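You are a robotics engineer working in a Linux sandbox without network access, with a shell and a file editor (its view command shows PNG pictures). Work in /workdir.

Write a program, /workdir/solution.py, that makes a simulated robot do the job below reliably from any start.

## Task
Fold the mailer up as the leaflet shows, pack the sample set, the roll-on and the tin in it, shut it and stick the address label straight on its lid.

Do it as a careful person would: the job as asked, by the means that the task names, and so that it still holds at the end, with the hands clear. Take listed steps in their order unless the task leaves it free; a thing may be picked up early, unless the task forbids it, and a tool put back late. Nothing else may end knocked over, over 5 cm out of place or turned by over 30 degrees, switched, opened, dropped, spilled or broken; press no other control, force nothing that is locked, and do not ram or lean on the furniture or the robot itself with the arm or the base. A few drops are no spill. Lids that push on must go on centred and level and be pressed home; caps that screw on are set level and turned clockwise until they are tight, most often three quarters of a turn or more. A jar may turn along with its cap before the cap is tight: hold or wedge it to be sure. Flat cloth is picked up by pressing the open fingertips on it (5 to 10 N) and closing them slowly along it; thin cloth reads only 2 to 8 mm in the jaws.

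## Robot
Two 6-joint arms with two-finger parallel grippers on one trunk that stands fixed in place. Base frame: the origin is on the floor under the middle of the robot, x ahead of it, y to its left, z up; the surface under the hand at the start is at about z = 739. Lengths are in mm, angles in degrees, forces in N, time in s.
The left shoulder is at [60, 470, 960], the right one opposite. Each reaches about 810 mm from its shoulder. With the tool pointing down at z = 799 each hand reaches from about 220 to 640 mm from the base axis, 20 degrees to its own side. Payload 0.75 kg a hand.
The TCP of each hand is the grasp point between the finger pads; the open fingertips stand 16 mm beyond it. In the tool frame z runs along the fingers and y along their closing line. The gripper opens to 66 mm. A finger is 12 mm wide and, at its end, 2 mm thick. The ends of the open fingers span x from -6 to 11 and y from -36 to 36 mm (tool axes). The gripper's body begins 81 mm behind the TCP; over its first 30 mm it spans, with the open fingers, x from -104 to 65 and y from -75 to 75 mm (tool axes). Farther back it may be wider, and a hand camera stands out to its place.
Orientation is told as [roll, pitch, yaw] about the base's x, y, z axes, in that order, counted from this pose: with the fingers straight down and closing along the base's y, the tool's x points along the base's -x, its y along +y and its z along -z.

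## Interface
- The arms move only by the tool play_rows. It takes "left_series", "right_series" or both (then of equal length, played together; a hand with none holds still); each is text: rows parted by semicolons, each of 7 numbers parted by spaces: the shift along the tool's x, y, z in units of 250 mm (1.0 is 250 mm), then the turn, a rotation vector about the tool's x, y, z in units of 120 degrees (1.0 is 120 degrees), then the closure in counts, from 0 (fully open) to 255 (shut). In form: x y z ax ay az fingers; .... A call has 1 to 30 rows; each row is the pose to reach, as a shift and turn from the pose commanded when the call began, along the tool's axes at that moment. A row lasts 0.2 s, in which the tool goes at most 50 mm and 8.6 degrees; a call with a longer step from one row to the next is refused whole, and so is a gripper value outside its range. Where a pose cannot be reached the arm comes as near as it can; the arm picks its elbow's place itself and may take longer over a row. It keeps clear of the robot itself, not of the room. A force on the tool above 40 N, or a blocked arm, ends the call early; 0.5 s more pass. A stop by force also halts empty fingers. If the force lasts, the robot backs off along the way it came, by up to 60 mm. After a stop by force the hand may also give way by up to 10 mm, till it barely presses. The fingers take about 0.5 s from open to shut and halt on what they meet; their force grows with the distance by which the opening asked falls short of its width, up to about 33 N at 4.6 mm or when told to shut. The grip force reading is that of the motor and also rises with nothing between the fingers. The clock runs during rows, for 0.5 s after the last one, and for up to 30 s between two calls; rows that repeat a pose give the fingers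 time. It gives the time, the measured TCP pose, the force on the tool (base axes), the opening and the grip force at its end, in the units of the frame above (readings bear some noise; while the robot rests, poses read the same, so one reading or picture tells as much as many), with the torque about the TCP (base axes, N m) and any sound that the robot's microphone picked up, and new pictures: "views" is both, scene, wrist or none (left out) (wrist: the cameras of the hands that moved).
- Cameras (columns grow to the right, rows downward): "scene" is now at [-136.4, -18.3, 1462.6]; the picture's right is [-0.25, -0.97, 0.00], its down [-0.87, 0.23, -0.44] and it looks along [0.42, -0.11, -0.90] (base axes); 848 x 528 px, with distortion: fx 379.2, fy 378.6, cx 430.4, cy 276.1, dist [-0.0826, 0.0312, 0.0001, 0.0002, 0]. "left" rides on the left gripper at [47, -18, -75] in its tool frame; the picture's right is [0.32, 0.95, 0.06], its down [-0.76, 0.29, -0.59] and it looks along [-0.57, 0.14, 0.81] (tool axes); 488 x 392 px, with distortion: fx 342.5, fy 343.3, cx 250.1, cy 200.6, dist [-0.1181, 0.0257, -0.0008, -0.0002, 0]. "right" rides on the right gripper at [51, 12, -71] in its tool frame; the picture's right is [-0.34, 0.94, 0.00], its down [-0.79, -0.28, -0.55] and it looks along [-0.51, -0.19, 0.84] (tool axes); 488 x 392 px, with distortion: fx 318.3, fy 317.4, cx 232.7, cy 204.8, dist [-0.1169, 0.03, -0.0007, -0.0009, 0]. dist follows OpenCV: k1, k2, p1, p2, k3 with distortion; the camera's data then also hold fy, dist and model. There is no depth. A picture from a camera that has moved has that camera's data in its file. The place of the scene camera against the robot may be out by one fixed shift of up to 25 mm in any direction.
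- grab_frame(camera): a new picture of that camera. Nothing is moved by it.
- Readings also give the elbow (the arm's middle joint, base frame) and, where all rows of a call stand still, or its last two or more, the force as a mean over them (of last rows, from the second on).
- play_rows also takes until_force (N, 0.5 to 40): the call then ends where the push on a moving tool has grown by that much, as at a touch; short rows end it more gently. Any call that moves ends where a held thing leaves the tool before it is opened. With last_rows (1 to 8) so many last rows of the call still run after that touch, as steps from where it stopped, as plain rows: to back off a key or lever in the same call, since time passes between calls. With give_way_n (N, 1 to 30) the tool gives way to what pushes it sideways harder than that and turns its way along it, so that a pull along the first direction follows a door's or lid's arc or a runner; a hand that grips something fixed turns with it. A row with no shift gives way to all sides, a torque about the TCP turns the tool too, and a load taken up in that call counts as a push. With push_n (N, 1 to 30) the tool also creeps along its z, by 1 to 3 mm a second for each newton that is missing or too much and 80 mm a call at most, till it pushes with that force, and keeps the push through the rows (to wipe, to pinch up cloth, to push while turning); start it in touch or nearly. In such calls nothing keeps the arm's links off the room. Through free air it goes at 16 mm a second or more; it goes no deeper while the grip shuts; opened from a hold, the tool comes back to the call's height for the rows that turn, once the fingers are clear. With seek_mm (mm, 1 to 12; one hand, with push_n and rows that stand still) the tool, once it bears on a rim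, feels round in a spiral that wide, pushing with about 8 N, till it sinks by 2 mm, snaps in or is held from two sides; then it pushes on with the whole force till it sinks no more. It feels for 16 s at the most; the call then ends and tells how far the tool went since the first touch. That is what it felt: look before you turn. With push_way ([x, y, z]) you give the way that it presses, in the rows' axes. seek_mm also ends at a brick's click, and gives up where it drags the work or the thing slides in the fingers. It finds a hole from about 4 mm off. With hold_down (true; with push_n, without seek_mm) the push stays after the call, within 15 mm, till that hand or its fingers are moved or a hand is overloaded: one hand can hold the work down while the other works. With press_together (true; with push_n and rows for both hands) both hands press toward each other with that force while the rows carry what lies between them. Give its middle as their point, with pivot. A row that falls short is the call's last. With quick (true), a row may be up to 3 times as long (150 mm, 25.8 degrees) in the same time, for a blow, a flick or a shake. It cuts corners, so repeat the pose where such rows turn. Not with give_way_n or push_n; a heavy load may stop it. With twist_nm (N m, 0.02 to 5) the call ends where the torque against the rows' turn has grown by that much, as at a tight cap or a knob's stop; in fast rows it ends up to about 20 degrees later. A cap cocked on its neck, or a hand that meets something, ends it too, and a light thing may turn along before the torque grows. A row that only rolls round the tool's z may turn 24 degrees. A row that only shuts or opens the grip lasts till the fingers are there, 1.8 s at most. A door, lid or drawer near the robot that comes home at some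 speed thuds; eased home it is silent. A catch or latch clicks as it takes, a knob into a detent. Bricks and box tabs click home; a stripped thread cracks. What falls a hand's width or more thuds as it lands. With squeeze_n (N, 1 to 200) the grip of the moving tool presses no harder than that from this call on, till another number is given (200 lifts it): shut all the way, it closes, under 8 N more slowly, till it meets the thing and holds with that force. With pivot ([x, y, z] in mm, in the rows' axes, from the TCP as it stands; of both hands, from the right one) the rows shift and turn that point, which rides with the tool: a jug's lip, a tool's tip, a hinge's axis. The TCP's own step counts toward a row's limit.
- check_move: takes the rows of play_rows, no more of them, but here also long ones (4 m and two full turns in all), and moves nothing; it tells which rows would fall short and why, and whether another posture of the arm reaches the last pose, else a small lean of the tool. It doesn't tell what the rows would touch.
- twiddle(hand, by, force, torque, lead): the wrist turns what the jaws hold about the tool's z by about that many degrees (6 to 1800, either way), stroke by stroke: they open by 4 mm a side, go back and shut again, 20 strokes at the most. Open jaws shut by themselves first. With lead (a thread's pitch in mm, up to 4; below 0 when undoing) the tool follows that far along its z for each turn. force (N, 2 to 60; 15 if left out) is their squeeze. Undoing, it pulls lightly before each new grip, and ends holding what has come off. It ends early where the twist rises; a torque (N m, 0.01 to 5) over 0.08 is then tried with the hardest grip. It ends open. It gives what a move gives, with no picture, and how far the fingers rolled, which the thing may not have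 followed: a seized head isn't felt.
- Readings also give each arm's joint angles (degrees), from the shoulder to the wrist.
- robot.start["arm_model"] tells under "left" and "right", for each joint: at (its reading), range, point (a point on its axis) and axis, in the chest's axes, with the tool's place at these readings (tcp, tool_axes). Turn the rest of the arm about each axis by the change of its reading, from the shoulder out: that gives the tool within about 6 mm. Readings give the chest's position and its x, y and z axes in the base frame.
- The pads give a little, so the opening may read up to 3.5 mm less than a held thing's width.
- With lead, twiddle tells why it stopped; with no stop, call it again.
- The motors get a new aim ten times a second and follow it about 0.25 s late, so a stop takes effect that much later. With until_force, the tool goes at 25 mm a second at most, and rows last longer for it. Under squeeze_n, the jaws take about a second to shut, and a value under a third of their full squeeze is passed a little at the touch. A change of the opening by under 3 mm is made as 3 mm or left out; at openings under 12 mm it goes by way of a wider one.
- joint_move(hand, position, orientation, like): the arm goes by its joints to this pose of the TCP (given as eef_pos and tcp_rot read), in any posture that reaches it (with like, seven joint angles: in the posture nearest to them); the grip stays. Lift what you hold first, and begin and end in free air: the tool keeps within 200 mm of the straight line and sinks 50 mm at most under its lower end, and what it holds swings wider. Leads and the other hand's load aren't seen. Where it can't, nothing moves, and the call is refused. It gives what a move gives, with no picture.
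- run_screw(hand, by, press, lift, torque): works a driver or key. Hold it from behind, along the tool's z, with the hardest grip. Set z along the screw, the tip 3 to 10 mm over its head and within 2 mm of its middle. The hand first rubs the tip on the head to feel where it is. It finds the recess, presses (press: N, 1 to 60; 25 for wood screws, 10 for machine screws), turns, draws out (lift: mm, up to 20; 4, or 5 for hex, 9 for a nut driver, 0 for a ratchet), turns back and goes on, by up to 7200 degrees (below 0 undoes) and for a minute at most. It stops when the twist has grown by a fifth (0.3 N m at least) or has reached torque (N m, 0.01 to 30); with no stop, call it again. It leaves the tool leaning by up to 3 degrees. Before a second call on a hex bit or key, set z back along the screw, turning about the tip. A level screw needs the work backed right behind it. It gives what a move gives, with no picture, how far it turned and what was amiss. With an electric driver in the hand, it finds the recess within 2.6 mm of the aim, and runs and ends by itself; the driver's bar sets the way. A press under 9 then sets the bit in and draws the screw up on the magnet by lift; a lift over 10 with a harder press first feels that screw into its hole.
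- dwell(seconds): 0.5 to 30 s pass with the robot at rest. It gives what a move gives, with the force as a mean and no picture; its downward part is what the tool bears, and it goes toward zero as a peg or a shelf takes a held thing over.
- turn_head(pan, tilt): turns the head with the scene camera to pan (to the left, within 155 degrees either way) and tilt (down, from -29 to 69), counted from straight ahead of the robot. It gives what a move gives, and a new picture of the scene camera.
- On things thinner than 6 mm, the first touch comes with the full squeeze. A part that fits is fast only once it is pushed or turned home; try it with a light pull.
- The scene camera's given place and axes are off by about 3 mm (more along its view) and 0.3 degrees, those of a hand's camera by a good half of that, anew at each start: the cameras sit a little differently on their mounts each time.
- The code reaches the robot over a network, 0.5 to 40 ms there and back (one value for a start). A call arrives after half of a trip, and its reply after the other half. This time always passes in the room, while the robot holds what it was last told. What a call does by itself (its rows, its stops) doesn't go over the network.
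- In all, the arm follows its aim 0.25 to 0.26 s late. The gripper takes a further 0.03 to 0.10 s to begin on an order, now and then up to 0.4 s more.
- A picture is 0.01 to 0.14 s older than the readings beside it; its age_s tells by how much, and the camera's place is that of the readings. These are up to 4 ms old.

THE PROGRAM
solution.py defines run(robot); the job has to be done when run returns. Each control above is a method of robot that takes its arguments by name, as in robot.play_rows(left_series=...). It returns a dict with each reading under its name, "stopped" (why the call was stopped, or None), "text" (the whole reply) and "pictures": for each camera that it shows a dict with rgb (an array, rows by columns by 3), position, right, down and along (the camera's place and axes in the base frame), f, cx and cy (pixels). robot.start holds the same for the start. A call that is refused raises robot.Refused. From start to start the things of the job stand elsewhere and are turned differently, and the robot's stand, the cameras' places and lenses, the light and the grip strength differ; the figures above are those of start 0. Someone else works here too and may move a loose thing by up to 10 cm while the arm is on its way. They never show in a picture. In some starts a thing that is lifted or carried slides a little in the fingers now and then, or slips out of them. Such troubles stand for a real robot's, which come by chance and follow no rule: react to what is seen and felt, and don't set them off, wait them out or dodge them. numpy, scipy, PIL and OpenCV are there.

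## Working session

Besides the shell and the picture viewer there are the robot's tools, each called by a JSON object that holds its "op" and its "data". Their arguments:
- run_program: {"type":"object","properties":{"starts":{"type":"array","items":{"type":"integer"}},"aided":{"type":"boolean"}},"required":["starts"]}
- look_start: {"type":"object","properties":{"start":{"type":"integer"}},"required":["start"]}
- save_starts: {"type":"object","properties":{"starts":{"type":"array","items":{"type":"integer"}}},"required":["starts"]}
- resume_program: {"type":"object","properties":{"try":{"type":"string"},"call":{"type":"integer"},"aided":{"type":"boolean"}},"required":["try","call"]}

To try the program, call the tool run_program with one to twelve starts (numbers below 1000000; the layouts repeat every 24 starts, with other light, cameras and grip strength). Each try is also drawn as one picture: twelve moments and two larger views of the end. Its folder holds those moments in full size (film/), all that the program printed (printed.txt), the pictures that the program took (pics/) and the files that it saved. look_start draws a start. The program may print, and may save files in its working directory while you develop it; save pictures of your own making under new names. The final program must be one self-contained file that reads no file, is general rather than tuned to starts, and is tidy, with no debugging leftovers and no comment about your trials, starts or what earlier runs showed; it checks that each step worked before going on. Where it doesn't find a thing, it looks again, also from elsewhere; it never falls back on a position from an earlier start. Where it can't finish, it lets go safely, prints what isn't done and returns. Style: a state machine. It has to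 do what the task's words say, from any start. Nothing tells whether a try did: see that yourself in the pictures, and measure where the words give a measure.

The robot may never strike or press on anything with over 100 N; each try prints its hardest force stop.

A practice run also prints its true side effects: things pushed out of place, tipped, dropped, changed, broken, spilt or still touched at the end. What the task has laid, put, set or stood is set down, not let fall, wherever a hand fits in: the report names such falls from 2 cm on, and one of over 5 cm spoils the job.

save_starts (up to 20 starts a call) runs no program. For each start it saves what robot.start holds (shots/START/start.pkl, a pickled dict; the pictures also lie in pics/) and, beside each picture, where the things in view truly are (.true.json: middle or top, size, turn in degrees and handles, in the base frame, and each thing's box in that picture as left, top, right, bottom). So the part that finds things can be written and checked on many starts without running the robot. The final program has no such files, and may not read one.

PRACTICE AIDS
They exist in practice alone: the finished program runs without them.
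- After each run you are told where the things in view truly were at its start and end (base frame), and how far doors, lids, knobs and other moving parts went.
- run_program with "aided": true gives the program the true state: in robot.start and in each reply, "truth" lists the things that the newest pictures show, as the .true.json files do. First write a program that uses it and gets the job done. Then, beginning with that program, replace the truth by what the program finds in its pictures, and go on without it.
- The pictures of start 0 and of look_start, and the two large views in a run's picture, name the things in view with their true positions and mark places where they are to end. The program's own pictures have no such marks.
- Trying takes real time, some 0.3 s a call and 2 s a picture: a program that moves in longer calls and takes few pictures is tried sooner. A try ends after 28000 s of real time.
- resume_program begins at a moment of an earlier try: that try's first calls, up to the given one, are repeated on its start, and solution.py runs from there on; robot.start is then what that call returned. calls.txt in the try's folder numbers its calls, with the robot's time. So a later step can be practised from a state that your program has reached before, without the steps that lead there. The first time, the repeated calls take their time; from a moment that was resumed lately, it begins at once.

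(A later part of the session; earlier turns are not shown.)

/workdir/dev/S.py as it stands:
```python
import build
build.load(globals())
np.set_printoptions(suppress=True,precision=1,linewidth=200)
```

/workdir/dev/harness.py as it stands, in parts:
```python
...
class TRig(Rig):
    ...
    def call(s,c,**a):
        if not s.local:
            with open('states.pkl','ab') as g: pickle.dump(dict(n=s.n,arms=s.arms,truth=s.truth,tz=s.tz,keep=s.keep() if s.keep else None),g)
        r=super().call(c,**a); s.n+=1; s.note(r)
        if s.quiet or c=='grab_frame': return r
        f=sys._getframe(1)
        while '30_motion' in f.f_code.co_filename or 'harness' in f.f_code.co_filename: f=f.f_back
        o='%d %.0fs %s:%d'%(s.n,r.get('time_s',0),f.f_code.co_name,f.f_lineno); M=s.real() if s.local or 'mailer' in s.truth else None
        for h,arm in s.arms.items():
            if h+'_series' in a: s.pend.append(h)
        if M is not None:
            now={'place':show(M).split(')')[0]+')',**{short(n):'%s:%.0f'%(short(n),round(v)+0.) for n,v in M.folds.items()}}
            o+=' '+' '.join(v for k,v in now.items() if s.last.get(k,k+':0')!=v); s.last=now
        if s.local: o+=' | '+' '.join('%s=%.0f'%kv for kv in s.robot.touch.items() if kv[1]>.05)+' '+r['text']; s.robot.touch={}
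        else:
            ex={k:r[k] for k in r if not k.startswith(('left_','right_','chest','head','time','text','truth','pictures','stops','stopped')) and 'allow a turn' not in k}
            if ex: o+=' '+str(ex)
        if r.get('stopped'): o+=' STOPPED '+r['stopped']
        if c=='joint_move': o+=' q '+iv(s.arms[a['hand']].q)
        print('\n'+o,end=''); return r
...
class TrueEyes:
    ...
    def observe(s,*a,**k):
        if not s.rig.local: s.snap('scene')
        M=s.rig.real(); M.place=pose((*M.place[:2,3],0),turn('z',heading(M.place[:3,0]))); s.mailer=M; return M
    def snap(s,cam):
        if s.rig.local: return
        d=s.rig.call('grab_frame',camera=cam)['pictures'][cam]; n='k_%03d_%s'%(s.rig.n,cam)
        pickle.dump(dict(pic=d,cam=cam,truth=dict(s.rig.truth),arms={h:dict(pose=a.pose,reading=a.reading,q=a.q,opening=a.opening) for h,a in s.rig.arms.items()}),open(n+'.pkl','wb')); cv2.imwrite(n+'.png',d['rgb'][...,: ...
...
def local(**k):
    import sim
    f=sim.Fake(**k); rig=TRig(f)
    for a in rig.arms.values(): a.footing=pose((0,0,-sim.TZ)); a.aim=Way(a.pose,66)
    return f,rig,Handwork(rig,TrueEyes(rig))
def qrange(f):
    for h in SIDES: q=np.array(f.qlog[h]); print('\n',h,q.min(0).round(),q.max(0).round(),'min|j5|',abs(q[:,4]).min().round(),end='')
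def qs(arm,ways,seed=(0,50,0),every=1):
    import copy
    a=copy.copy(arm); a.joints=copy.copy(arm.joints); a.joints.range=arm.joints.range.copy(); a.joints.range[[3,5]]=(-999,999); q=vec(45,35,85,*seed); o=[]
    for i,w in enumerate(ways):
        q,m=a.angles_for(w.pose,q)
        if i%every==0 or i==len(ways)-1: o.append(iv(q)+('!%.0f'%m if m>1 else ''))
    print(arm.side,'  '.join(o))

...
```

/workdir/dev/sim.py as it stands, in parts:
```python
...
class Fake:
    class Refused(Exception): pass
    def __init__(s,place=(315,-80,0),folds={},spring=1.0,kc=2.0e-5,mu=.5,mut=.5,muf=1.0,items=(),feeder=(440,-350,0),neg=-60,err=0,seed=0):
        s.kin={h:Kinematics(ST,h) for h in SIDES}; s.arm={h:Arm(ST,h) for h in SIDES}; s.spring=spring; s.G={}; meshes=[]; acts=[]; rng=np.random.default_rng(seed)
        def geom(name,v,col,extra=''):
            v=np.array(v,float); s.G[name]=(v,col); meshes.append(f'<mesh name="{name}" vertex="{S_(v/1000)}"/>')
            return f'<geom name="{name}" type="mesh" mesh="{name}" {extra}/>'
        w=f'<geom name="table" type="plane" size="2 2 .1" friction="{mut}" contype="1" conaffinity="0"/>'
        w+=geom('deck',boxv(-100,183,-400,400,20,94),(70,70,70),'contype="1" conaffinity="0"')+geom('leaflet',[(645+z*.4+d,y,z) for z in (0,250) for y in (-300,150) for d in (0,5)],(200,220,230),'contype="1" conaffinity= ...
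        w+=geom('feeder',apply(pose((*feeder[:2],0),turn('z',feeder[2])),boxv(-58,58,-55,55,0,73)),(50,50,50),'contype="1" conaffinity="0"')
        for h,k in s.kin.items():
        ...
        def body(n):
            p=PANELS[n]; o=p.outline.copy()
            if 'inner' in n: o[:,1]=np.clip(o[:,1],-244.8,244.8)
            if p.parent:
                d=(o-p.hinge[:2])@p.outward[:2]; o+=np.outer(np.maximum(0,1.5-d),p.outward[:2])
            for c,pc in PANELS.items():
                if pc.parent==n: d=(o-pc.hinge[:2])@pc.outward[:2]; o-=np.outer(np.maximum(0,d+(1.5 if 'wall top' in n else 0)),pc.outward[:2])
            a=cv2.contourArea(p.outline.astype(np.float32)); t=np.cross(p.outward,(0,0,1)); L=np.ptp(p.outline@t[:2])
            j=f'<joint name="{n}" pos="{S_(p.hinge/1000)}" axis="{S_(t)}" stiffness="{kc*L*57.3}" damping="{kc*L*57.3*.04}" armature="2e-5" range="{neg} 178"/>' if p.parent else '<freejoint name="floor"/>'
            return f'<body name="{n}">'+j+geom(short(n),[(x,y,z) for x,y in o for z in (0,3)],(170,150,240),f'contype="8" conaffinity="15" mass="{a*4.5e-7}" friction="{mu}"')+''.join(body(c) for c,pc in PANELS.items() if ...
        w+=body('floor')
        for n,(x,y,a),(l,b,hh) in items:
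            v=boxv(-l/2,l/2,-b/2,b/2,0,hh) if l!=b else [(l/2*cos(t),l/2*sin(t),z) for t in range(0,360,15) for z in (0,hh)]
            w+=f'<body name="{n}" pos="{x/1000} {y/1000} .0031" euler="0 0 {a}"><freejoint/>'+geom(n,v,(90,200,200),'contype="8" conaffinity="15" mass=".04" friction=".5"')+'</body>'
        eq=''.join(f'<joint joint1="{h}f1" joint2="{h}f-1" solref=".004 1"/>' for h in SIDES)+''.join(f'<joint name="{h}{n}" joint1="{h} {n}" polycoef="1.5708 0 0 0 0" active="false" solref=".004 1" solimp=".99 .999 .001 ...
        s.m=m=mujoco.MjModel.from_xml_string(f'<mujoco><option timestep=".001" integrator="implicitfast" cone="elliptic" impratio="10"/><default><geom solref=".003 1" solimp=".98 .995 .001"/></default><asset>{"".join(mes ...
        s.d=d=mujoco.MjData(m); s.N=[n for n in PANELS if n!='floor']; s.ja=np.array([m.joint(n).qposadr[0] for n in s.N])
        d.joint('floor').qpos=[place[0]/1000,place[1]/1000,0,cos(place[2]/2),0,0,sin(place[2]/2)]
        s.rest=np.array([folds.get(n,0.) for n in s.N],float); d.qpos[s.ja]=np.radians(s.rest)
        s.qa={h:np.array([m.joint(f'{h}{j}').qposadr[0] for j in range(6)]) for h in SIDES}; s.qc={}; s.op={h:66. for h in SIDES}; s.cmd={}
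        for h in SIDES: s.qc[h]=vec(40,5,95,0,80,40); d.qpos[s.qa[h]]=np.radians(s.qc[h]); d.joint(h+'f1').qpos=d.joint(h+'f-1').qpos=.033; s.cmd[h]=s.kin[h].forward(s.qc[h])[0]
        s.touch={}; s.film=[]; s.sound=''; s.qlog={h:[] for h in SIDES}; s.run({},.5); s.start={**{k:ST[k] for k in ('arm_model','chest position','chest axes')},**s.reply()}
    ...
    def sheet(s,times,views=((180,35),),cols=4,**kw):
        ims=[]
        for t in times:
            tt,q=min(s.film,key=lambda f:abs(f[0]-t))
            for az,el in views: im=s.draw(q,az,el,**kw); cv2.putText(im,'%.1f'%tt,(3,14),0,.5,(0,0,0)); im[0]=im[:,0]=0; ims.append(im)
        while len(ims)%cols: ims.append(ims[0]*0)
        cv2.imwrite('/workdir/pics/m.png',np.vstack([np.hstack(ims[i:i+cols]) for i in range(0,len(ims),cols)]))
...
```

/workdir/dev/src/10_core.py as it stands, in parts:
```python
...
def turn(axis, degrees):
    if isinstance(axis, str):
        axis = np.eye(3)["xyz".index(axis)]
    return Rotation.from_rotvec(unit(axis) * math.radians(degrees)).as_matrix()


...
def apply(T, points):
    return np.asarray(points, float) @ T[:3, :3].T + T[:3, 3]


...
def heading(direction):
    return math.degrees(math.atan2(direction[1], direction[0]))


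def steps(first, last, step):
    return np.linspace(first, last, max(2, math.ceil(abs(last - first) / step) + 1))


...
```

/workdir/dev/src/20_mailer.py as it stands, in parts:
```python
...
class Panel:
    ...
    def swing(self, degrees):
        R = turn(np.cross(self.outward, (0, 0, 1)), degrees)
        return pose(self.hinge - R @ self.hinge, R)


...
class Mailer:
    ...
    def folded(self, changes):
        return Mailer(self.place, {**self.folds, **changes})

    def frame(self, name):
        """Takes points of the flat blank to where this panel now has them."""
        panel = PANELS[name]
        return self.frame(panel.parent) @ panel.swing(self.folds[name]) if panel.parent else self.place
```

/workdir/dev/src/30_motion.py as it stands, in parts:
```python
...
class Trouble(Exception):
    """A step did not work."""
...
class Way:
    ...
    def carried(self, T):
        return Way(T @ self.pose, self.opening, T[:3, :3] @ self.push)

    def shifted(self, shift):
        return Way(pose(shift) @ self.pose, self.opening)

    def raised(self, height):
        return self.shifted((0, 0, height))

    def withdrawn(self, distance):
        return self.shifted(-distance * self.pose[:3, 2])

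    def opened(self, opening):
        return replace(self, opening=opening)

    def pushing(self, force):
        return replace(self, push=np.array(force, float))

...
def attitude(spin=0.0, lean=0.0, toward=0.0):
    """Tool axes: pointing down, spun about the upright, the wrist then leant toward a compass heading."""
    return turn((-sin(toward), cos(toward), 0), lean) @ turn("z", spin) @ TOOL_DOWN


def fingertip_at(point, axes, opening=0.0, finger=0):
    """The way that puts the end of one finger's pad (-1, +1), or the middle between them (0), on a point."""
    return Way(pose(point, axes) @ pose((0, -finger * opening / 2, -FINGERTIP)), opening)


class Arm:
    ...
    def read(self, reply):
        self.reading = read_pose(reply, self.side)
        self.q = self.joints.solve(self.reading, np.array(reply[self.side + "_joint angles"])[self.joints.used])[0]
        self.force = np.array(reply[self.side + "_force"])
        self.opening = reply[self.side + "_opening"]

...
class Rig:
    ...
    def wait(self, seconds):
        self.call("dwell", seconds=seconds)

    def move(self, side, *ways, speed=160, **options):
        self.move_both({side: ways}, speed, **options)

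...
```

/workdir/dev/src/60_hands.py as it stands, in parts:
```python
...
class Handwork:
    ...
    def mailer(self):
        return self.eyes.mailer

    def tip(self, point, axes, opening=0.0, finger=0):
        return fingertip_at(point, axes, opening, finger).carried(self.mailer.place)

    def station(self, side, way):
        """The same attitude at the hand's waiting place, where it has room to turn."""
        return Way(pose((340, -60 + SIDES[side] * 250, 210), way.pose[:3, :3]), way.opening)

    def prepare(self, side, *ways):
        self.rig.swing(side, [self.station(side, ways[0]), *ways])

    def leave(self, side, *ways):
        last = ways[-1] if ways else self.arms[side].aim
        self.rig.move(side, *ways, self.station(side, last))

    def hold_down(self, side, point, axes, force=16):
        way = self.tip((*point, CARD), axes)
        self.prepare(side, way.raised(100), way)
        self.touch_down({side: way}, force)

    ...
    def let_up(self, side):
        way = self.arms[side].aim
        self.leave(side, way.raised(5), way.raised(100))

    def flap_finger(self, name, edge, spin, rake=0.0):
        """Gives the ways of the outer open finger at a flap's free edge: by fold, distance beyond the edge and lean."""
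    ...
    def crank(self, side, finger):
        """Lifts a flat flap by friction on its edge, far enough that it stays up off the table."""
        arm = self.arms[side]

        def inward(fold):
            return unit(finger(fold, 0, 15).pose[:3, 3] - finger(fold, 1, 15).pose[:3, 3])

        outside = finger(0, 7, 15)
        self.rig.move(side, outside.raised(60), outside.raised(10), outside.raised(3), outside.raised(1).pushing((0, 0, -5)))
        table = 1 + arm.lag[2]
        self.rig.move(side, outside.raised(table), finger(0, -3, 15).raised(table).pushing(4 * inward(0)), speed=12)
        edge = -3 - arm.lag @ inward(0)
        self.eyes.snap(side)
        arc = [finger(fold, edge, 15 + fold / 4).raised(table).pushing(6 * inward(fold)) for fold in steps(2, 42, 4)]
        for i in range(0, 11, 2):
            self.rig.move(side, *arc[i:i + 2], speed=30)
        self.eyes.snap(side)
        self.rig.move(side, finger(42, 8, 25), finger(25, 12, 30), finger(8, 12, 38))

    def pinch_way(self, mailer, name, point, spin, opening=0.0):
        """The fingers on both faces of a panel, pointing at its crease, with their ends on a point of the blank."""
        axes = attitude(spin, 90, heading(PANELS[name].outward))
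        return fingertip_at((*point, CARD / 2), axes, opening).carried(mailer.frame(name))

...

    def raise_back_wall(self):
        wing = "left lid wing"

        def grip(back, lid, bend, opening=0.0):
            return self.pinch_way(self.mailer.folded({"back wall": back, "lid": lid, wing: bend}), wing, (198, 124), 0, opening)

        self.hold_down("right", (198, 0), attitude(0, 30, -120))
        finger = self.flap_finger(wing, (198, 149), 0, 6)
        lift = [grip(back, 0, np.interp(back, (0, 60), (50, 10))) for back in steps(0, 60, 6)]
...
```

```bash
cd /workdir/dev
sed -i 's/kc=2.0e-5/kc=2.4e-5/; s/neg=-60/neg=-1/; s/range="{neg} 178"/range="{neg} 178" solreflimit=".01 1"/' sim.py
python3 - <<'E'
p='src/60_hands.py'; s=open(p).read()
s=s.replace("def pinch_way(self, mailer, name, point, spin, opening=0.0):","def pinch_way(self, mailer, name, point, spin, opening=0.0, skew=0.0):").replace("axes = attitude(spin, 90, heading(PANELS[name].outward))",'axes = turn("z", skew) @ attitude(spin, 90, heading(PANELS[name].outward))')
open(p,'w').write(s)
E
cat > l0.py <<'E'
from harness import *
f,rig,H=local(place=(312,-65,0))
for side,s in SIDES.items():
 wing = side+" lid wing"; spin=0
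 for skew in (0,-15,-25):
  def grip(back, lid, bend, opening=0.0): return H.pinch_way(H.mailer.folded({"back wall": back, "lid": lid, wing: bend}), wing, (198, s*124), spin, opening,skew*s)
  ways=[H.station(side,grip(0,0,50))]+[grip(back, 0, np.interp(back, (0, 60,95,140), (50, 10,5,0))) for back in (0,10,20,30,50,70,90,110,130,145)]
  qs(rig.arms[side],ways,seed=(-130,-40,170))
E
python3 l0.py
```

```text
left 28,1,121,-131,-49,178  32,54,68,-131,-46,181  32,47,82,-112,-37,156  32,43,92,-88,-35,125  32,41,99,-69,-40,98  31,41,107,-56,-59,66  32,40,112,-55,-70,42  35,39,119,-52,-76,17  38,39,125,-50,-81,-8  42,43,129,-47,-85,-34  45,47,130,-45,-88,-53
left 25,9,111,-133,-67,178  30,67,42,-135,-72,189  30,55,63,-127,-58,171  29,48,76,-115,-50,150  29,44,86,-102,-47,128  29,39,99,-82,-52,88  31,34,108,-73,-56,58  35,29,120,-60,-57,27  41,28,130,-46,-61,-4  48,33,136,-33,-69,-35  53,40,137,-24,-79,-55
left 24,15,104,-134,-78,178  29,70,2,-133,-104,211!182  29,70,2,-128,-105,228!188  29,70,2,-125,-105,241!226  30,70,2,-124,-105,252!277  33,70,2,-126,-105,267!384  44,70,2,-145,-105,277!462  55,70,2,-179,-105,204!298  54,70,2,-167,-105,172!280  64,70,2,-188,-105,151!298  58,70,2,-171,-105,91!314
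right 6,-6,128,-133,-62,162  19,44,87,-125,-48,161  18,39,98,-108,-44,138  16,36,107,-90,-45,113  15,35,113,-78,-52,92  12,37,118,-71,-70,63  12,37,123,-72,-80,39  13,35,131,-72,-86,13  15,37,137,-72,-89,-14  17,42,141,-72,-92,-43  18,48,143,-72,-93,-65
right 6,4,118,-138,-77,164  18,54,69,-134,-70,171  16,46,82,-126,-61,154  15,41,92,-115,-57,135  14,37,100,-105,-57,115  12,33,111,-92,-64,81  12,29,120,-86,-68,53  14,24,133,-77,-68,24  18,24,143,-67,-72,-8  22,31,151,-57,-80,-42  26,42,153,-51,-91,-68
right 7,10,111,-141,-86,165  17,63,52,-137,-85,176  16,53,68,-132,-75,161  15,46,81,-125,-68,145  14,40,90,-118,-64,128  13,33,104,-106,-64,94  14,26,116,-98,-62,65  17,17,132,-85,-57,34  21,15,145,-65,-58,-2  28,23,155,-45,-70,-41  35,38,158,-33,-89,-66
```

```bash
cd /workdir/dev; python3 - <<'E'
p='src/60_hands.py'; s=open(p).read()
s=s.replace('''        self.eyes.snap(side)
        arc =''','''        arc =''').replace('''        for i in range(0, 11, 2):
            self.rig.move(side, *arc[i:i + 2], speed=30)
        self.eyes.snap(side)
        self.rig.move(side, finger(42, 8, 25), finger(25, 12, 30), finger(8, 12, 38))
''','''        self.rig.move(side, *arc, finger(42, 8, 25), finger(25, 12, 30), finger(8, 12, 38), speed=60)
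''')
s=s.replace('''    def hold_down(self, side, point, axes, force=16):
        way = self.tip((*point, CARD), axes)
''','''    def hold_down(self, side, point, axes, force=16, opening=0.0):
        way = self.tip((*point, CARD), axes, opening)
''')
s=s[:s.index("    def raise_back_wall")]+'''    def wing_grip(self, back, lid, bend, opening=0.0):
        mailer = self.mailer.folded({"back wall": back, "lid": lid, "left lid wing": bend})
        return self.pinch_way(mailer, "left lid wing", (198, 124), 0, opening)

    def lift_back_wall(self):
        wing = "left lid wing"
        self.hold_down("right", (198, 0), attitude(0, 30, -120))
        finger = self.flap_finger(wing, (198, 149), 0, 6)
        lift = [self.wing_grip(back, 2, np.interp(back, (0, 60), (48, 15))) for back in steps(0, 80, 6)]
        self.prepare("left", finger(0, 7, 15), *lift)
        self.crank("left", finger)
        if self.eyes.observe().folds[wing] < 8:
            raise Trouble("the wing did not come up")
        self.rig.move("left", finger(4, 6, 40), finger(4, -8, 40), finger(15, -14, 40), finger(32, -20, 40), finger(46, -25, 40),
                      lift[0].opened(8), lift[0], speed=50)
        self.let_up("right")
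        self.hold_down("right", (-15, -160), attitude(90, 45, -90), 20, FULL_OPENING)
        self.rig.move("left", *lift[:6], speed=80)
        self.rig.move("left", *lift[6:], speed=80)
        self.rig.move("left", *lift[:5:-1], lift[6].opened(40), speed=80)
        self.leave("left", self.arms["left"].aim.withdrawn(50))

    def overfold_back_wall(self):
        folds = self.mailer.folds
        back, lid, bend = folds["back wall"], folds["lid"], folds["left lid wing"]
        grip = self.wing_grip(back, lid, bend, 50)
        over = [self.wing_grip(fold, lid, np.interp(fold, (back, 140), (bend, 3))).pushing((0, 0, np.interp(fold, (60, 95), (0, -8))))
                for fold in steps(back, 140, 6)]
        self.prepare("left", grip.withdrawn(60), *over)
        self.rig.move("left", grip.withdrawn(60), grip, over[0])
        self.rig.move("left", *over[:10], speed=80)
        self.rig.move("left", *over[10:], speed=80)
        way = self.arms["right"].aim
        self.leave("right", way.raised(5), way.shifted((0, -40, 40)))

        def press(fold, behind=0):
            point = apply(PANELS["back wall"].swing(fold), (116, -30, -3 - behind))
            return self.tip(point, attitude(0, 25, -50))

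        self.prepare("right", press(140, 40).shifted((60, -150, 120)), press(140), press(168))
        self.rig.move("right", press(140, 40).shifted((60, -150, 120)), press(140, 40), press(140, 4), press(143))
        way = self.arms["left"].aim.opened(40)
        self.leave("left", way, way.withdrawn(50))
        self.rig.move("right", *[press(fold) for fold in steps(148, 168, 5)], speed=60)
        self.rig.wait(7)
        self.leave("right", *[press(fold) for fold in steps(160, 120, 10)], press(110, 60), press(100, 110), press(100, 110).shifted((0, -190, 90)))
'''
open(p,'w').write(s)
E
cat > l1.py <<'E'
from harness import *
f,rig,H=local(place=(312,-60,0),**eval('dict(%s)'%''.join(sys.argv[1:])))
try: H.lift_back_wall(); H.eyes.observe(); H.overfold_back_wall()
except Trouble as e: print(e)
qrange(f); f.sheet(np.linspace(42,f.d.time,8),((150,30),))
E
sed -i "s/if kv\[1\]>.05)/if kv[1]>.05 and not abs(kv[1]-s.was.get(kv[0],0))<.35*kv[1]); s.was=dict(s.robot.touch); o=o/; s/^    pend=\[\]/    pend=[]; was={}/" harness.py
python3 l1.py | tail -n +9 | cut -c1-220
```

```text
8 18s lift_back_wall:104 lbe:1 llw:48 rlw:1 | L.f+:table=44 L.f+:llw=45 L.f-:llw=44  [L lag 3,2,-1 F 2,-1,-1 o3]
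9 22s leave:27 (310 -57 -0 y-0.7 t0) lbe:0 rlw:0 |   [R lag 0,0,0 F 0,0,0 o-0]
10 25s prepare:23 (309 -55 0 y-1.0 t0) |   q 4,-5,130,-128,-63,65
11 28s touch_down:36 (309 -54 0 y-1.2 t0) | R.f-:row=9 R.f+:rwt=5  [R lag 0,1,2 F 0,-1,12 o66]
12 28s touch_down:38 (309 -54 -0 y-1.2 t0) | R.f+:rwt=9 R.f-:row=14  [R lag 0,0,0 F 2,1,22 o66]
13 30s lift_back_wall:108 (307 -54 4 y-0.7 t2) bw:21 lid:9 low:-1 lwt:-1 llw:31 row:2 rwt:1 rfe:2 rbe:1 | R.f+:row=9  [L lag 3,2,1 F 1,-1,0 o3]
14 33s lift_back_wall:109 (305 -53 2 y0.1 t1) bw:67 lid:16 llw:16 row:1 rfe:1 rbe:-1 |   [L lag 7,5,2 F 2,1,0 o3]
15 35s lift_back_wall:110 (305 -53 0 y0.1 t0) bw:28 lid:0 lwt:0 llw:26 row:0 rfe:0 rbe:0 |   [L lag 0,0,-1 F 0,0,0 o40]
16 37s leave:27 (305 -53 -0 y0.1 t0) bw:24 lid:-1 low:0 llw:21 | L.f+:llw=1  [L lag 0,0,0 F 0,0,0 o40]
17 41s prepare:23 (304 -53 -0 y0.2 t0) |   q 21,5,138,-78,-58,104
18 44s overfold_back_wall:120 (304 -53 0 y0.2 t0) | L.f+:llw=35 L.f-:llw=35  [L lag 0,0,-1 F 0,0,0 o3]
19 46s overfold_back_wall:121 (300 -52 0 y1.5 t0) bw:67 lid:8 llw:12 rwt:0 | R.f-:rwt=11  [L lag 3,2,-3 F 2,-2,-1 o3]
20 49s overfold_back_wall:122 (299 -52 1 y1.5 t0) bw:129 lid:13 lbe:-2 llw:3 row:-1 rwt:1 riw:1 rbe:-2 |   [L lag -1,-1,6 F -1,-4,10 o3]
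21 51s leave:27 (291 -52 0 y-3.1 t0) llw:6 row:0 rwt:0 riw:0 | R.f+:row=10  [R lag 0,0,0 F 0,0,0 o66]
22 54s prepare:23 (285 -52 0 y-6.7 t0) llw:8 |   q 16,3,112,23,77,8
23 58s overfold_back_wall:131 (280 -53 0 y-8.6 t0) llw:9 |   [R lag -1,0,-1 F 0,0,0 o-0]
24 60s leave:27 (262 -44 -0 y-5.4 t0) bw:97 lid:18 lbe:0 llw:18 rbe:0 | L.f+:llw=1 R.f-:bw=3 R.cam:lid=1  [L lag 0,0,0 F 0,0,0 o40]
25 61s overfold_back_wall:134 (251 -42 -0 y-6.6 t0) bw:101 | R.cam:lid=2 R.f+:bw=1 R.f-:bw=5  [R lag 1,0,0 F 1,0,2 o-0]
26 68s overfold_back_wall:135 lid:17 | R.cam:lid=1 R.f+:bw=0 R.f-:bw=1 
27 73s leave:27 (207 -27 -0 y-17.4 t0) bw:74 lid:5 |   [R lag 0,0,0 F 0,0,0 o-0]
 left [  16.   -2.   55.  -79.  -96. -159.] [ 45.  56. 141. 139.  80. 104.] min|j5| 34.0
 right [   3.  -16.   52. -128.  -64.   -2.] [ 46.  52. 144.  35.  84.  65.] min|j5| 27.0
```

```bash
cd /workdir/dev; sed -i 's/impratio="10"/impratio="10" noslip_iterations="2"/' sim.py; python3 - <<'E'
p='src/60_hands.py'; s=open(p).read()
s=s.replace("finger(4, 6, 40), finger(4, -8, 40), finger(15, -14, 40)","finger(6, 6, 40), finger(7, -7, 40), finger(17, -14, 40)")
s=s.replace("steps(0, 80, 6)]","steps(0, 88, 6)]").replace('''        self.rig.move("left", *lift[:5:-1], lift[6].opened(40), speed=80)''','''        self.rig.wait(3)
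        self.rig.move("left", *lift[:7:-1], lift[8].opened(40), speed=80)''')
s=s[:s.index("    def overfold_back_wall")]+'''    def overfold_back_wall(self, far=157):
        def behind(fold, gap=0.0, aside=0.0):
            radius, lean, skew, roll = (np.interp(fold, (40, 70, 110, 155), values) for values in
                                        ((112, 88, 62, 58), (6, 20, 30, 40), (20, 20, 10, 0), (10, 10, 35, 70)))
            axes = turn("z", -skew) @ attitude(0, 90 + lean, 90) @ turn("z", -roll)
            way = fingertip_at((58.8 + radius, 72 + aside, -3 - gap), axes)
            return way.carried(self.mailer.folded({"back wall": fold}).frame("back wall"))

        back = self.mailer.folds["back wall"]
        start = max(back - 3, 38)
        approach = [behind(start, 10, 120), behind(start, 10)]
        over = [behind(fold) for fold in steps(start, far, 6)]
        self.prepare("left", *approach, *over)
        self.rig.move("left", *approach)
        self.rig.move("left", *over[:7], speed=80)
        self.rig.move("left", *over[7:14], speed=80)
        self.rig.move("left", *over[14:], speed=80)
        self.eyes.snap('scene')
        self.rig.wait(7)
        self.leave("left", *[behind(fold) for fold in steps(far, 80, 10)], behind(80, 10, 120))
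'''
open(p,'w').write(s)
E
python3 l1.py | tail -n +9 | cut -c1-220
```

```text
8 18s lift_back_wall:104 (313 -59 0 y0.3 t0) tf:1 llw:48 | L.f+:llw=39 L.f-:llw=38  [L lag 3,3,-1 F -3,2,10 o3]
9 22s leave:27 (311 -60 -0 y0.0 t0) tf:0 rlw:0 |   [R lag 0,0,0 F 0,0,0 o-0]
10 25s prepare:23 (310 -60 -0 y-0.1 t0) |   q 4,-5,130,-128,-63,65
11 28s touch_down:36 (310 -59 0 y-0.2 t0) rwt:1 | R.f+:row=10 R.f-:row=6  [R lag 0,1,3 F 1,-2,9 o66]
12 28s touch_down:38 (309 -59 -0 y-0.2 t0) rwt:2 | R.f-:row=15  [R lag 0,0,0 F -1,-2,24 o66]
13 31s lift_back_wall:108 (307 -59 5 y0.5 t3) bw:21 lid:10 low:-1 lwt:-1 llw:30 row:3 rfe:2 rbe:2 |   [L lag 1,1,0 F 1,0,0 o3]
14 35s lift_back_wall:109 (304 -58 1 y1.4 t0) bw:72 lid:19 lwt:0 llw:15 row:0 rfe:0 rbe:0 |   [L lag 7,5,1 F 2,1,1 o3]
15 38s lift_back_wall:110 (303 -58 0 y1.6 t0) bw:70 lid:20 low:0 |  
16 40s lift_back_wall:111 bw:36 lid:4 llw:24 |   [L lag 0,0,0 F 0,0,0 o40]
17 42s leave:27 (303 -58 -0 y1.7 t0) bw:30 lid:0 llw:21 | L.f+:llw=1  [L lag 0,0,0 F 0,0,0 o40]
18 44s prepare:23  |   q 15,22,120,84,86,-79
19 46s overfold_back_wall:127 (303 -57 -0 y1.9 t0) bw:32 lid:1 | L.rail:table=143 L.f-:lid=3  [L lag 10,11,6 F -5,8,9 o-0]
20 48s overfold_back_wall:128 (302 -57 -0 y2.0 t0) bw:66 lid:10 | L.rail:table=18  [L lag 8,4,3 F 2,0,1 o-0]
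21 50s overfold_back_wall:129 (302 -57 -0 y2.1 t0) bw:101 lid:4 | L.f-:lid=17 L.f-:bw=17  [L lag 12,3,8 F 3,0,4 o-0]
22 52s overfold_back_wall:130 (302 -57 -0 y2.0 t0) bw:130 lid:5 lbe:-3 rbe:-3 | L.f-:bw=11  [L lag 19,-1,19 F 2,5,15 o-0]
23 59s overfold_back_wall:132 (302 -58 -0 y1.9 t0) |  
24 63s leave:27 (298 -57 0 y3.1 t0) bw:74 lid:2 lbe:0 rbe:0 | R.f+:row=31  [L lag 0,0,0 F 0,0,0 o-0]
 left [  15.    1.   55.    0.   34. -170.] [ 44.  66. 143. 143.  87.  40.] min|j5| 34.0
 right [   4.  -16.   74. -128.  -64.   -2.] [ 40.  51. 141.  30.  80.  65.] min|j5| 27.0
```

```bash
cd /workdir; ls -la . dev dev/src
```

```text
.:
total 36
drwxr-xr-x  7 agent agent 4096 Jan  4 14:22 .
drwxr-xr-x 22 root  root  4096 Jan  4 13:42 ..
drwxr-xr-x  4 agent agent 4096 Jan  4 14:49 dev
drwxr-xr-x  2 agent agent 4096 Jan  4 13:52 pics
drwxr-xr-x 15 agent agent 4096 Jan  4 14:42 runs
drwxr-xr-x 14 agent agent 4096 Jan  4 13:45 shots
-rw-r--r--  1 agent agent  464 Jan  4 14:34 solution.py
drwxr-xr-x  3 agent agent 4096 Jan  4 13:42 start0

dev:
total 23020
drwxr-xr-x 4 agent agent     4096 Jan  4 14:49 .
drwxr-xr-x 7 agent agent     4096 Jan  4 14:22 ..
-rw-r--r-- 1 agent agent       96 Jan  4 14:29 S.py
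drwxr-xr-x 2 agent agent     4096 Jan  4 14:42 __pycache__
-rw-r--r-- 1 agent agent     4872 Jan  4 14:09 blank.py
-rw-r--r-- 1 agent agent      337 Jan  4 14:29 build.py
-rw-r--r-- 1 agent agent 23431437 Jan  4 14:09 cal0.pkl
-rw-r--r-- 1 agent agent     1987 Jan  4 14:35 clr.py
-rw-r--r-- 1 agent agent     5804 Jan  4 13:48 core.py
-rw-r--r-- 1 agent agent      244 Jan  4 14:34 exp.py
-rw-r--r-- 1 agent agent     4993 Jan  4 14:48 harness.py
-rw-r--r-- 1 agent agent      501 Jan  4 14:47 l0.py
-rw-r--r-- 1 agent agent      251 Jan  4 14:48 l1.py
-rw-r--r-- 1 agent agent     8396 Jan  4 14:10 lab.py
-rwxr-xr-x 1 agent agent       58 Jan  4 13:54 last
-rw-r--r-- 1 agent agent      464 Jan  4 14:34 loader.py
-rw-r--r-- 1 agent agent      861 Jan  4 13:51 mont.py
-rw-r--r-- 1 agent agent    12668 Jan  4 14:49 sim.py
drwxr-xr-x 2 agent agent     4096 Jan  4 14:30 src
-rw-r--r-- 1 agent agent     1205 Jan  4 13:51 t1.py
-rw-r--r-- 1 agent agent      892 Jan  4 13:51 t2.py
-rw-r--r-- 1 agent agent      981 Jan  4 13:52 t3.py
-rw-r--r-- 1 agent agent     1291 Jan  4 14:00 t4.py
-rw-r--r-- 1 agent agent     1767 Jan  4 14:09 t5.py
-rw-r--r-- 1 agent agent     2154 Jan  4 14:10 t6.py
-rw-r--r-- 1 agent agent      978 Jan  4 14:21 t7.py
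-rw-r--r-- 1 agent agent     1060 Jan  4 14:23 t8.py

dev/src:
total 40
drwxr-xr-x 2 agent agent 4096 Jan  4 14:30 .
drwxr-xr-x 4 agent agent 4096 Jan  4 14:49 ..
-rw-r--r-- 1 agent agent 6277 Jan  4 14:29 10_core.py
-rw-r--r-- 1 agent agent 3009 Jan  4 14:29 20_mailer.py
-rw-r--r-- 1 agent agent 9340 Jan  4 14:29 30_motion.py
-rw-r--r-- 1 agent agent 6967 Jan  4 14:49 60_hands.py
```

```bash
cd /workdir/dev; cat src/10_core.py src/20_mailer.py
```

```text
import math
from dataclasses import dataclass, field, replace

import cv2
import numpy as np
from scipy.ndimage import map_coordinates
from scipy.optimize import least_squares
from scipy.spatial.transform import Rotation

SIDES = {"left": 1, "right": -1}
TOOL_DOWN = np.diag([-1.0, 1.0, -1.0])
OTHER = {"left": "right", "right": "left"}
FULL_OPENING = 66.0
FINGERTIP = 16.0


# ---------------------------------------------------------------- geometry

def vec(*values):
    return np.array(values, float)


def unit(v):
    v = np.asarray(v, float)
    return v / np.linalg.norm(v)


def turn(axis, degrees):
    if isinstance(axis, str):
        axis = np.eye(3)["xyz".index(axis)]
    return Rotation.from_rotvec(unit(axis) * math.radians(degrees)).as_matrix()


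def pose(position=(0, 0, 0), axes=None):
    T = np.eye(4)
    T[:3, 3] = position
    if axes is not None:
        T[:3, :3] = axes
    return T


def inverse(T):
    return pose(-T[:3, :3].T @ T[:3, 3], T[:3, :3].T)


def apply(T, points):
    return np.asarray(points, float) @ T[:3, :3].T + T[:3, 3]


def rotvec(R):
    return Rotation.from_matrix(R).as_rotvec(degrees=True)


def from_rotvec(v):
    return Rotation.from_rotvec(v, degrees=True).as_matrix()


def blend(A, B, t):
    swing = rotvec(A[:3, :3].T @ B[:3, :3])
    return pose(A[:3, 3] * (1 - t) + B[:3, 3] * t, A[:3, :3] @ from_rotvec(swing * t))


def gap(A, B):
    """Distance (mm) and angle (degrees) between two poses."""
    return np.linalg.norm(A[:3, 3] - B[:3, 3]), np.linalg.norm(rotvec(A[:3, :3].T @ B[:3, :3]))


def wrap(degrees, period=360.0):
    return (degrees + period / 2) % period - period / 2


def sin(degrees):
    return math.sin(math.radians(degrees))


def cos(degrees):
    return math.cos(math.radians(degrees))


def heading(direction):
    return math.degrees(math.atan2(direction[1], direction[0]))


def steps(first, last, step):
    return np.linspace(first, last, max(2, math.ceil(abs(last - first) / step) + 1))


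def read_pose(reply, side):
    axes = Rotation.from_euler("xyz", reply[side + "_tcp_rot"], degrees=True).as_matrix()
    return pose(reply[side + "_eef_pos"], axes @ TOOL_DOWN)


class Picture:
    """One camera picture with its lens and its place."""

    def __init__(self, data):
        self.rgb = np.ascontiguousarray(data["rgb"], dtype=np.uint8)
        self.K = np.array([[data["f"], 0, data["cx"]], [0, data.get("fy", data["f"]), data["cy"]], [0, 0, 1.0]])
        self.dist = np.array(data.get("dist", np.zeros(5)), float)
        axes = np.column_stack([data["right"], data["down"], data["along"]])
        self.T = pose(data["position"], Rotation.from_matrix(axes).as_matrix())

    def project(self, points, T=None):
        p = apply(inverse(self.T if T is None else T), points)
        z = np.maximum(p[..., 2], 1.0)
        x, y = p[..., 0] / z, p[..., 1] / z
        k1, k2, p1, p2, _ = self.dist
        r2 = np.minimum(x * x + y * y, 3.0)
        g = 1 + k1 * r2 + k2 * r2 * r2
        xd = x * g + 2 * p1 * x * y + p2 * (r2 + 2 * x * x)
        yd = y * g + p1 * (r2 + 2 * y * y) + 2 * p2 * x * y
        return np.stack([self.K[0, 0] * xd + self.K[0, 2], self.K[1, 1] * yd + self.K[1, 2]], -1)

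    def rays(self, pixels):
        pixels = np.asarray(pixels, float)
        stop = (cv2.TERM_CRITERIA_COUNT, 20, 0)
        n = cv2.undistortPointsIter(pixels.reshape(-1, 1, 2), self.K, self.dist, None, None, stop).reshape(-1, 2)
        rays = np.column_stack([n, np.ones(len(n))]) @ self.T[:3, :3].T
        return rays.reshape(pixels.shape[:-1] + (3,))

    def on_level(self, pixels, z):
        rays = self.rays(pixels)
        return self.T[:3, 3] + rays * ((z - self.T[2, 3]) / rays[..., 2:])

    def flatten(self, plane, xs, ys):
        """The picture laid onto the xy plane of a frame (rows follow x), and where it is valid."""
        gx, gy = np.meshgrid(xs, ys, indexing="ij")
        points = apply(plane, np.stack([gx, gy, np.zeros_like(gx)], -1))
        px = self.project(points).astype(np.float32)
        flat = cv2.remap(self.rgb, px[..., 0], px[..., 1], cv2.INTER_LINEAR)
        return flat, self.holds(px) & ((points - self.T[:3, 3]) @ self.T[:3, 2] > 20)

    def holds(self, px, margin=1):
        h, w = self.rgb.shape[:2]
        return (px[..., 0] >= margin) & (px[..., 0] <= w - 1 - margin) & (px[..., 1] >= margin) & (px[..., 1] <= h - 1 - margin)


class Kinematics:
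    """One arm's joints, from the model that the robot gives."""

    def __init__(self, start, side):
        model = start["arm_model"][side]
        chest = pose(start["chest position"], Rotation.from_matrix(np.array(start["chest axes"]).T).as_matrix())
        self.used = [i for i, (lo, hi) in enumerate(model["range"]) if hi > lo]
        self.at = np.array(model["at"])[self.used]
        self.range = np.array(model["range"])[self.used]
        self.points = apply(chest, np.array(model["point"])[self.used])
        self.axes = np.array([unit(chest[:3, :3] @ model["axis"][i]) for i in self.used])
        self.tool = chest @ pose(model["tcp"], Rotation.from_matrix(np.array(model["tool_axes"]).T).as_matrix())

    def forward(self, q):
        """The tool's pose, and each joint's point and axis."""
        M = np.eye(4)
        points, axes = [], []
        for point, axis, angle in zip(self.points, self.axes, np.radians(q - self.at)):
            points.append(apply(M, point))
            axes.append(M[:3, :3] @ axis)
            R = cv2.Rodrigues(axis * angle)[0]
            M = M @ pose(point - R @ point, R)
        return M @ self.tool, np.array(points), np.array(axes)

    def solve(self, T, q):
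        """Joint angles near q for a tool pose, and by how much they miss it."""
        q = np.array(q, float)
        for _ in range(60):
            now, points, axes = self.forward(q)
            miss = np.r_[T[:3, 3] - now[:3, 3], 200 * cv2.Rodrigues(T[:3, :3] @ now[:3, :3].T)[0].ravel()]
            if np.linalg.norm(miss) < 0.05:
                break
            J = np.vstack([np.cross(axes, now[:3, 3] - points).T, 200 * axes.T])
            step = np.degrees(np.linalg.solve(J.T @ J + 30 * np.eye(len(q)), J.T @ miss))
            q = np.clip(q + step * min(1, 20 / np.abs(step).max()), *self.range.T)
        return q, np.linalg.norm(miss)
# ---------------------------------------------------------------- the mailer's shape
# The mailer's own frame has its origin on the table under the middle of the floor,
# x toward the lid, y to the left and z up. Outlines are those of the flat blank.

CARD = 3.0


@dataclass
class Panel:
    parent: str
    hinge: np.ndarray
    outward: np.ndarray
    outline: np.ndarray

    def swing(self, degrees):
        R = turn(np.cross(self.outward, (0, 0, 1)), degrees)
        return pose(self.hinge - R @ self.hinge, R)


def make_panels():
    def panel(parent, hinge, outward, outline, mirror=(1, 1)):
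        outline = np.array(outline, float) * mirror
        if cv2.contourArea(outline.astype(np.float32), True) < 0:
            outline = outline[::-1]
        return Panel(parent, vec(*vec(*hinge) * mirror, CARD / 2), vec(*vec(*outward) * mirror, 0), outline)

    def across(half):
        return half + [(x, -y) for x, y in half[::-1]]

    def along(half):
        return half + [(-x, y) for x, y in half[::-1]]

    panels = {
        "floor": panel("", (0, 0), (1, 0), across([(-58.8, 98.3), (58.8, 98.3)])),
        "front wall": panel("floor", (-58.8, 0), (-1, 0), across([(-58.8, 95), (-129.8, 95)])),
        "back wall": panel("floor", (58.8, 0), (1, 0), across([(58.8, 95), (129.8, 95)])),
        "lid": panel("back wall", (129.8, 0), (1, 0), across([(129.8, 87), (244.3, 87)])),
        "tuck flap": panel("lid", (244.3, 0), (1, 0), across([(244.3, 82.4), (290, 82.4), (302.5, 75), (308.8, 61)])),
    }
    ear = [(61.5, 95), (61.5, 150), (112, 150), (127, 123), (127.5, 95)]
    wing = [(242, 87), (216, 149), (181, 149), (166, 139.5), (153, 128.3), (142.7, 116.3), (134.5, 101), (131, 87)]
    for side, s in SIDES.items():
        for name, parent, start, half in (("outer wall", "floor", 98.3, [(60.3, 98.3), (60.3, 169.2)]),
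                                          ("wall top", side + " outer wall", 169.2, [(56.5, 169.2), (56.5, 176)]),
                                          ("inner wall", side + " wall top", 176, [(56, 176), (54, 246)])):
            panels[f"{side} {name}"] = panel(parent, (0, start), (0, 1), along(half), (1, s))
        panels[side + " front ear"] = panel("front wall", (61.5, 95), (0, 1), ear, (-1, s))
        panels[side + " back ear"] = panel("back wall", (61.5, 95), (0, 1), ear, (1, s))
        panels[side + " lid wing"] = panel("lid", (198, 87), (0, 1), wing, (1, s))
    return panels


PANELS = make_panels()


@dataclass
class Mailer:
    """Where the mailer lies and how far each of its creases is folded."""

    place: np.ndarray
    folds: dict = field(default_factory=lambda: dict.fromkeys(PANELS, 0.0))

    def folded(self, changes):
        return Mailer(self.place, {**self.folds, **changes})

    def frame(self, name):
        """Takes points of the flat blank to where this panel now has them."""
        panel = PANELS[name]
        return self.frame(panel.parent) @ panel.swing(self.folds[name]) if panel.parent else self.place
```

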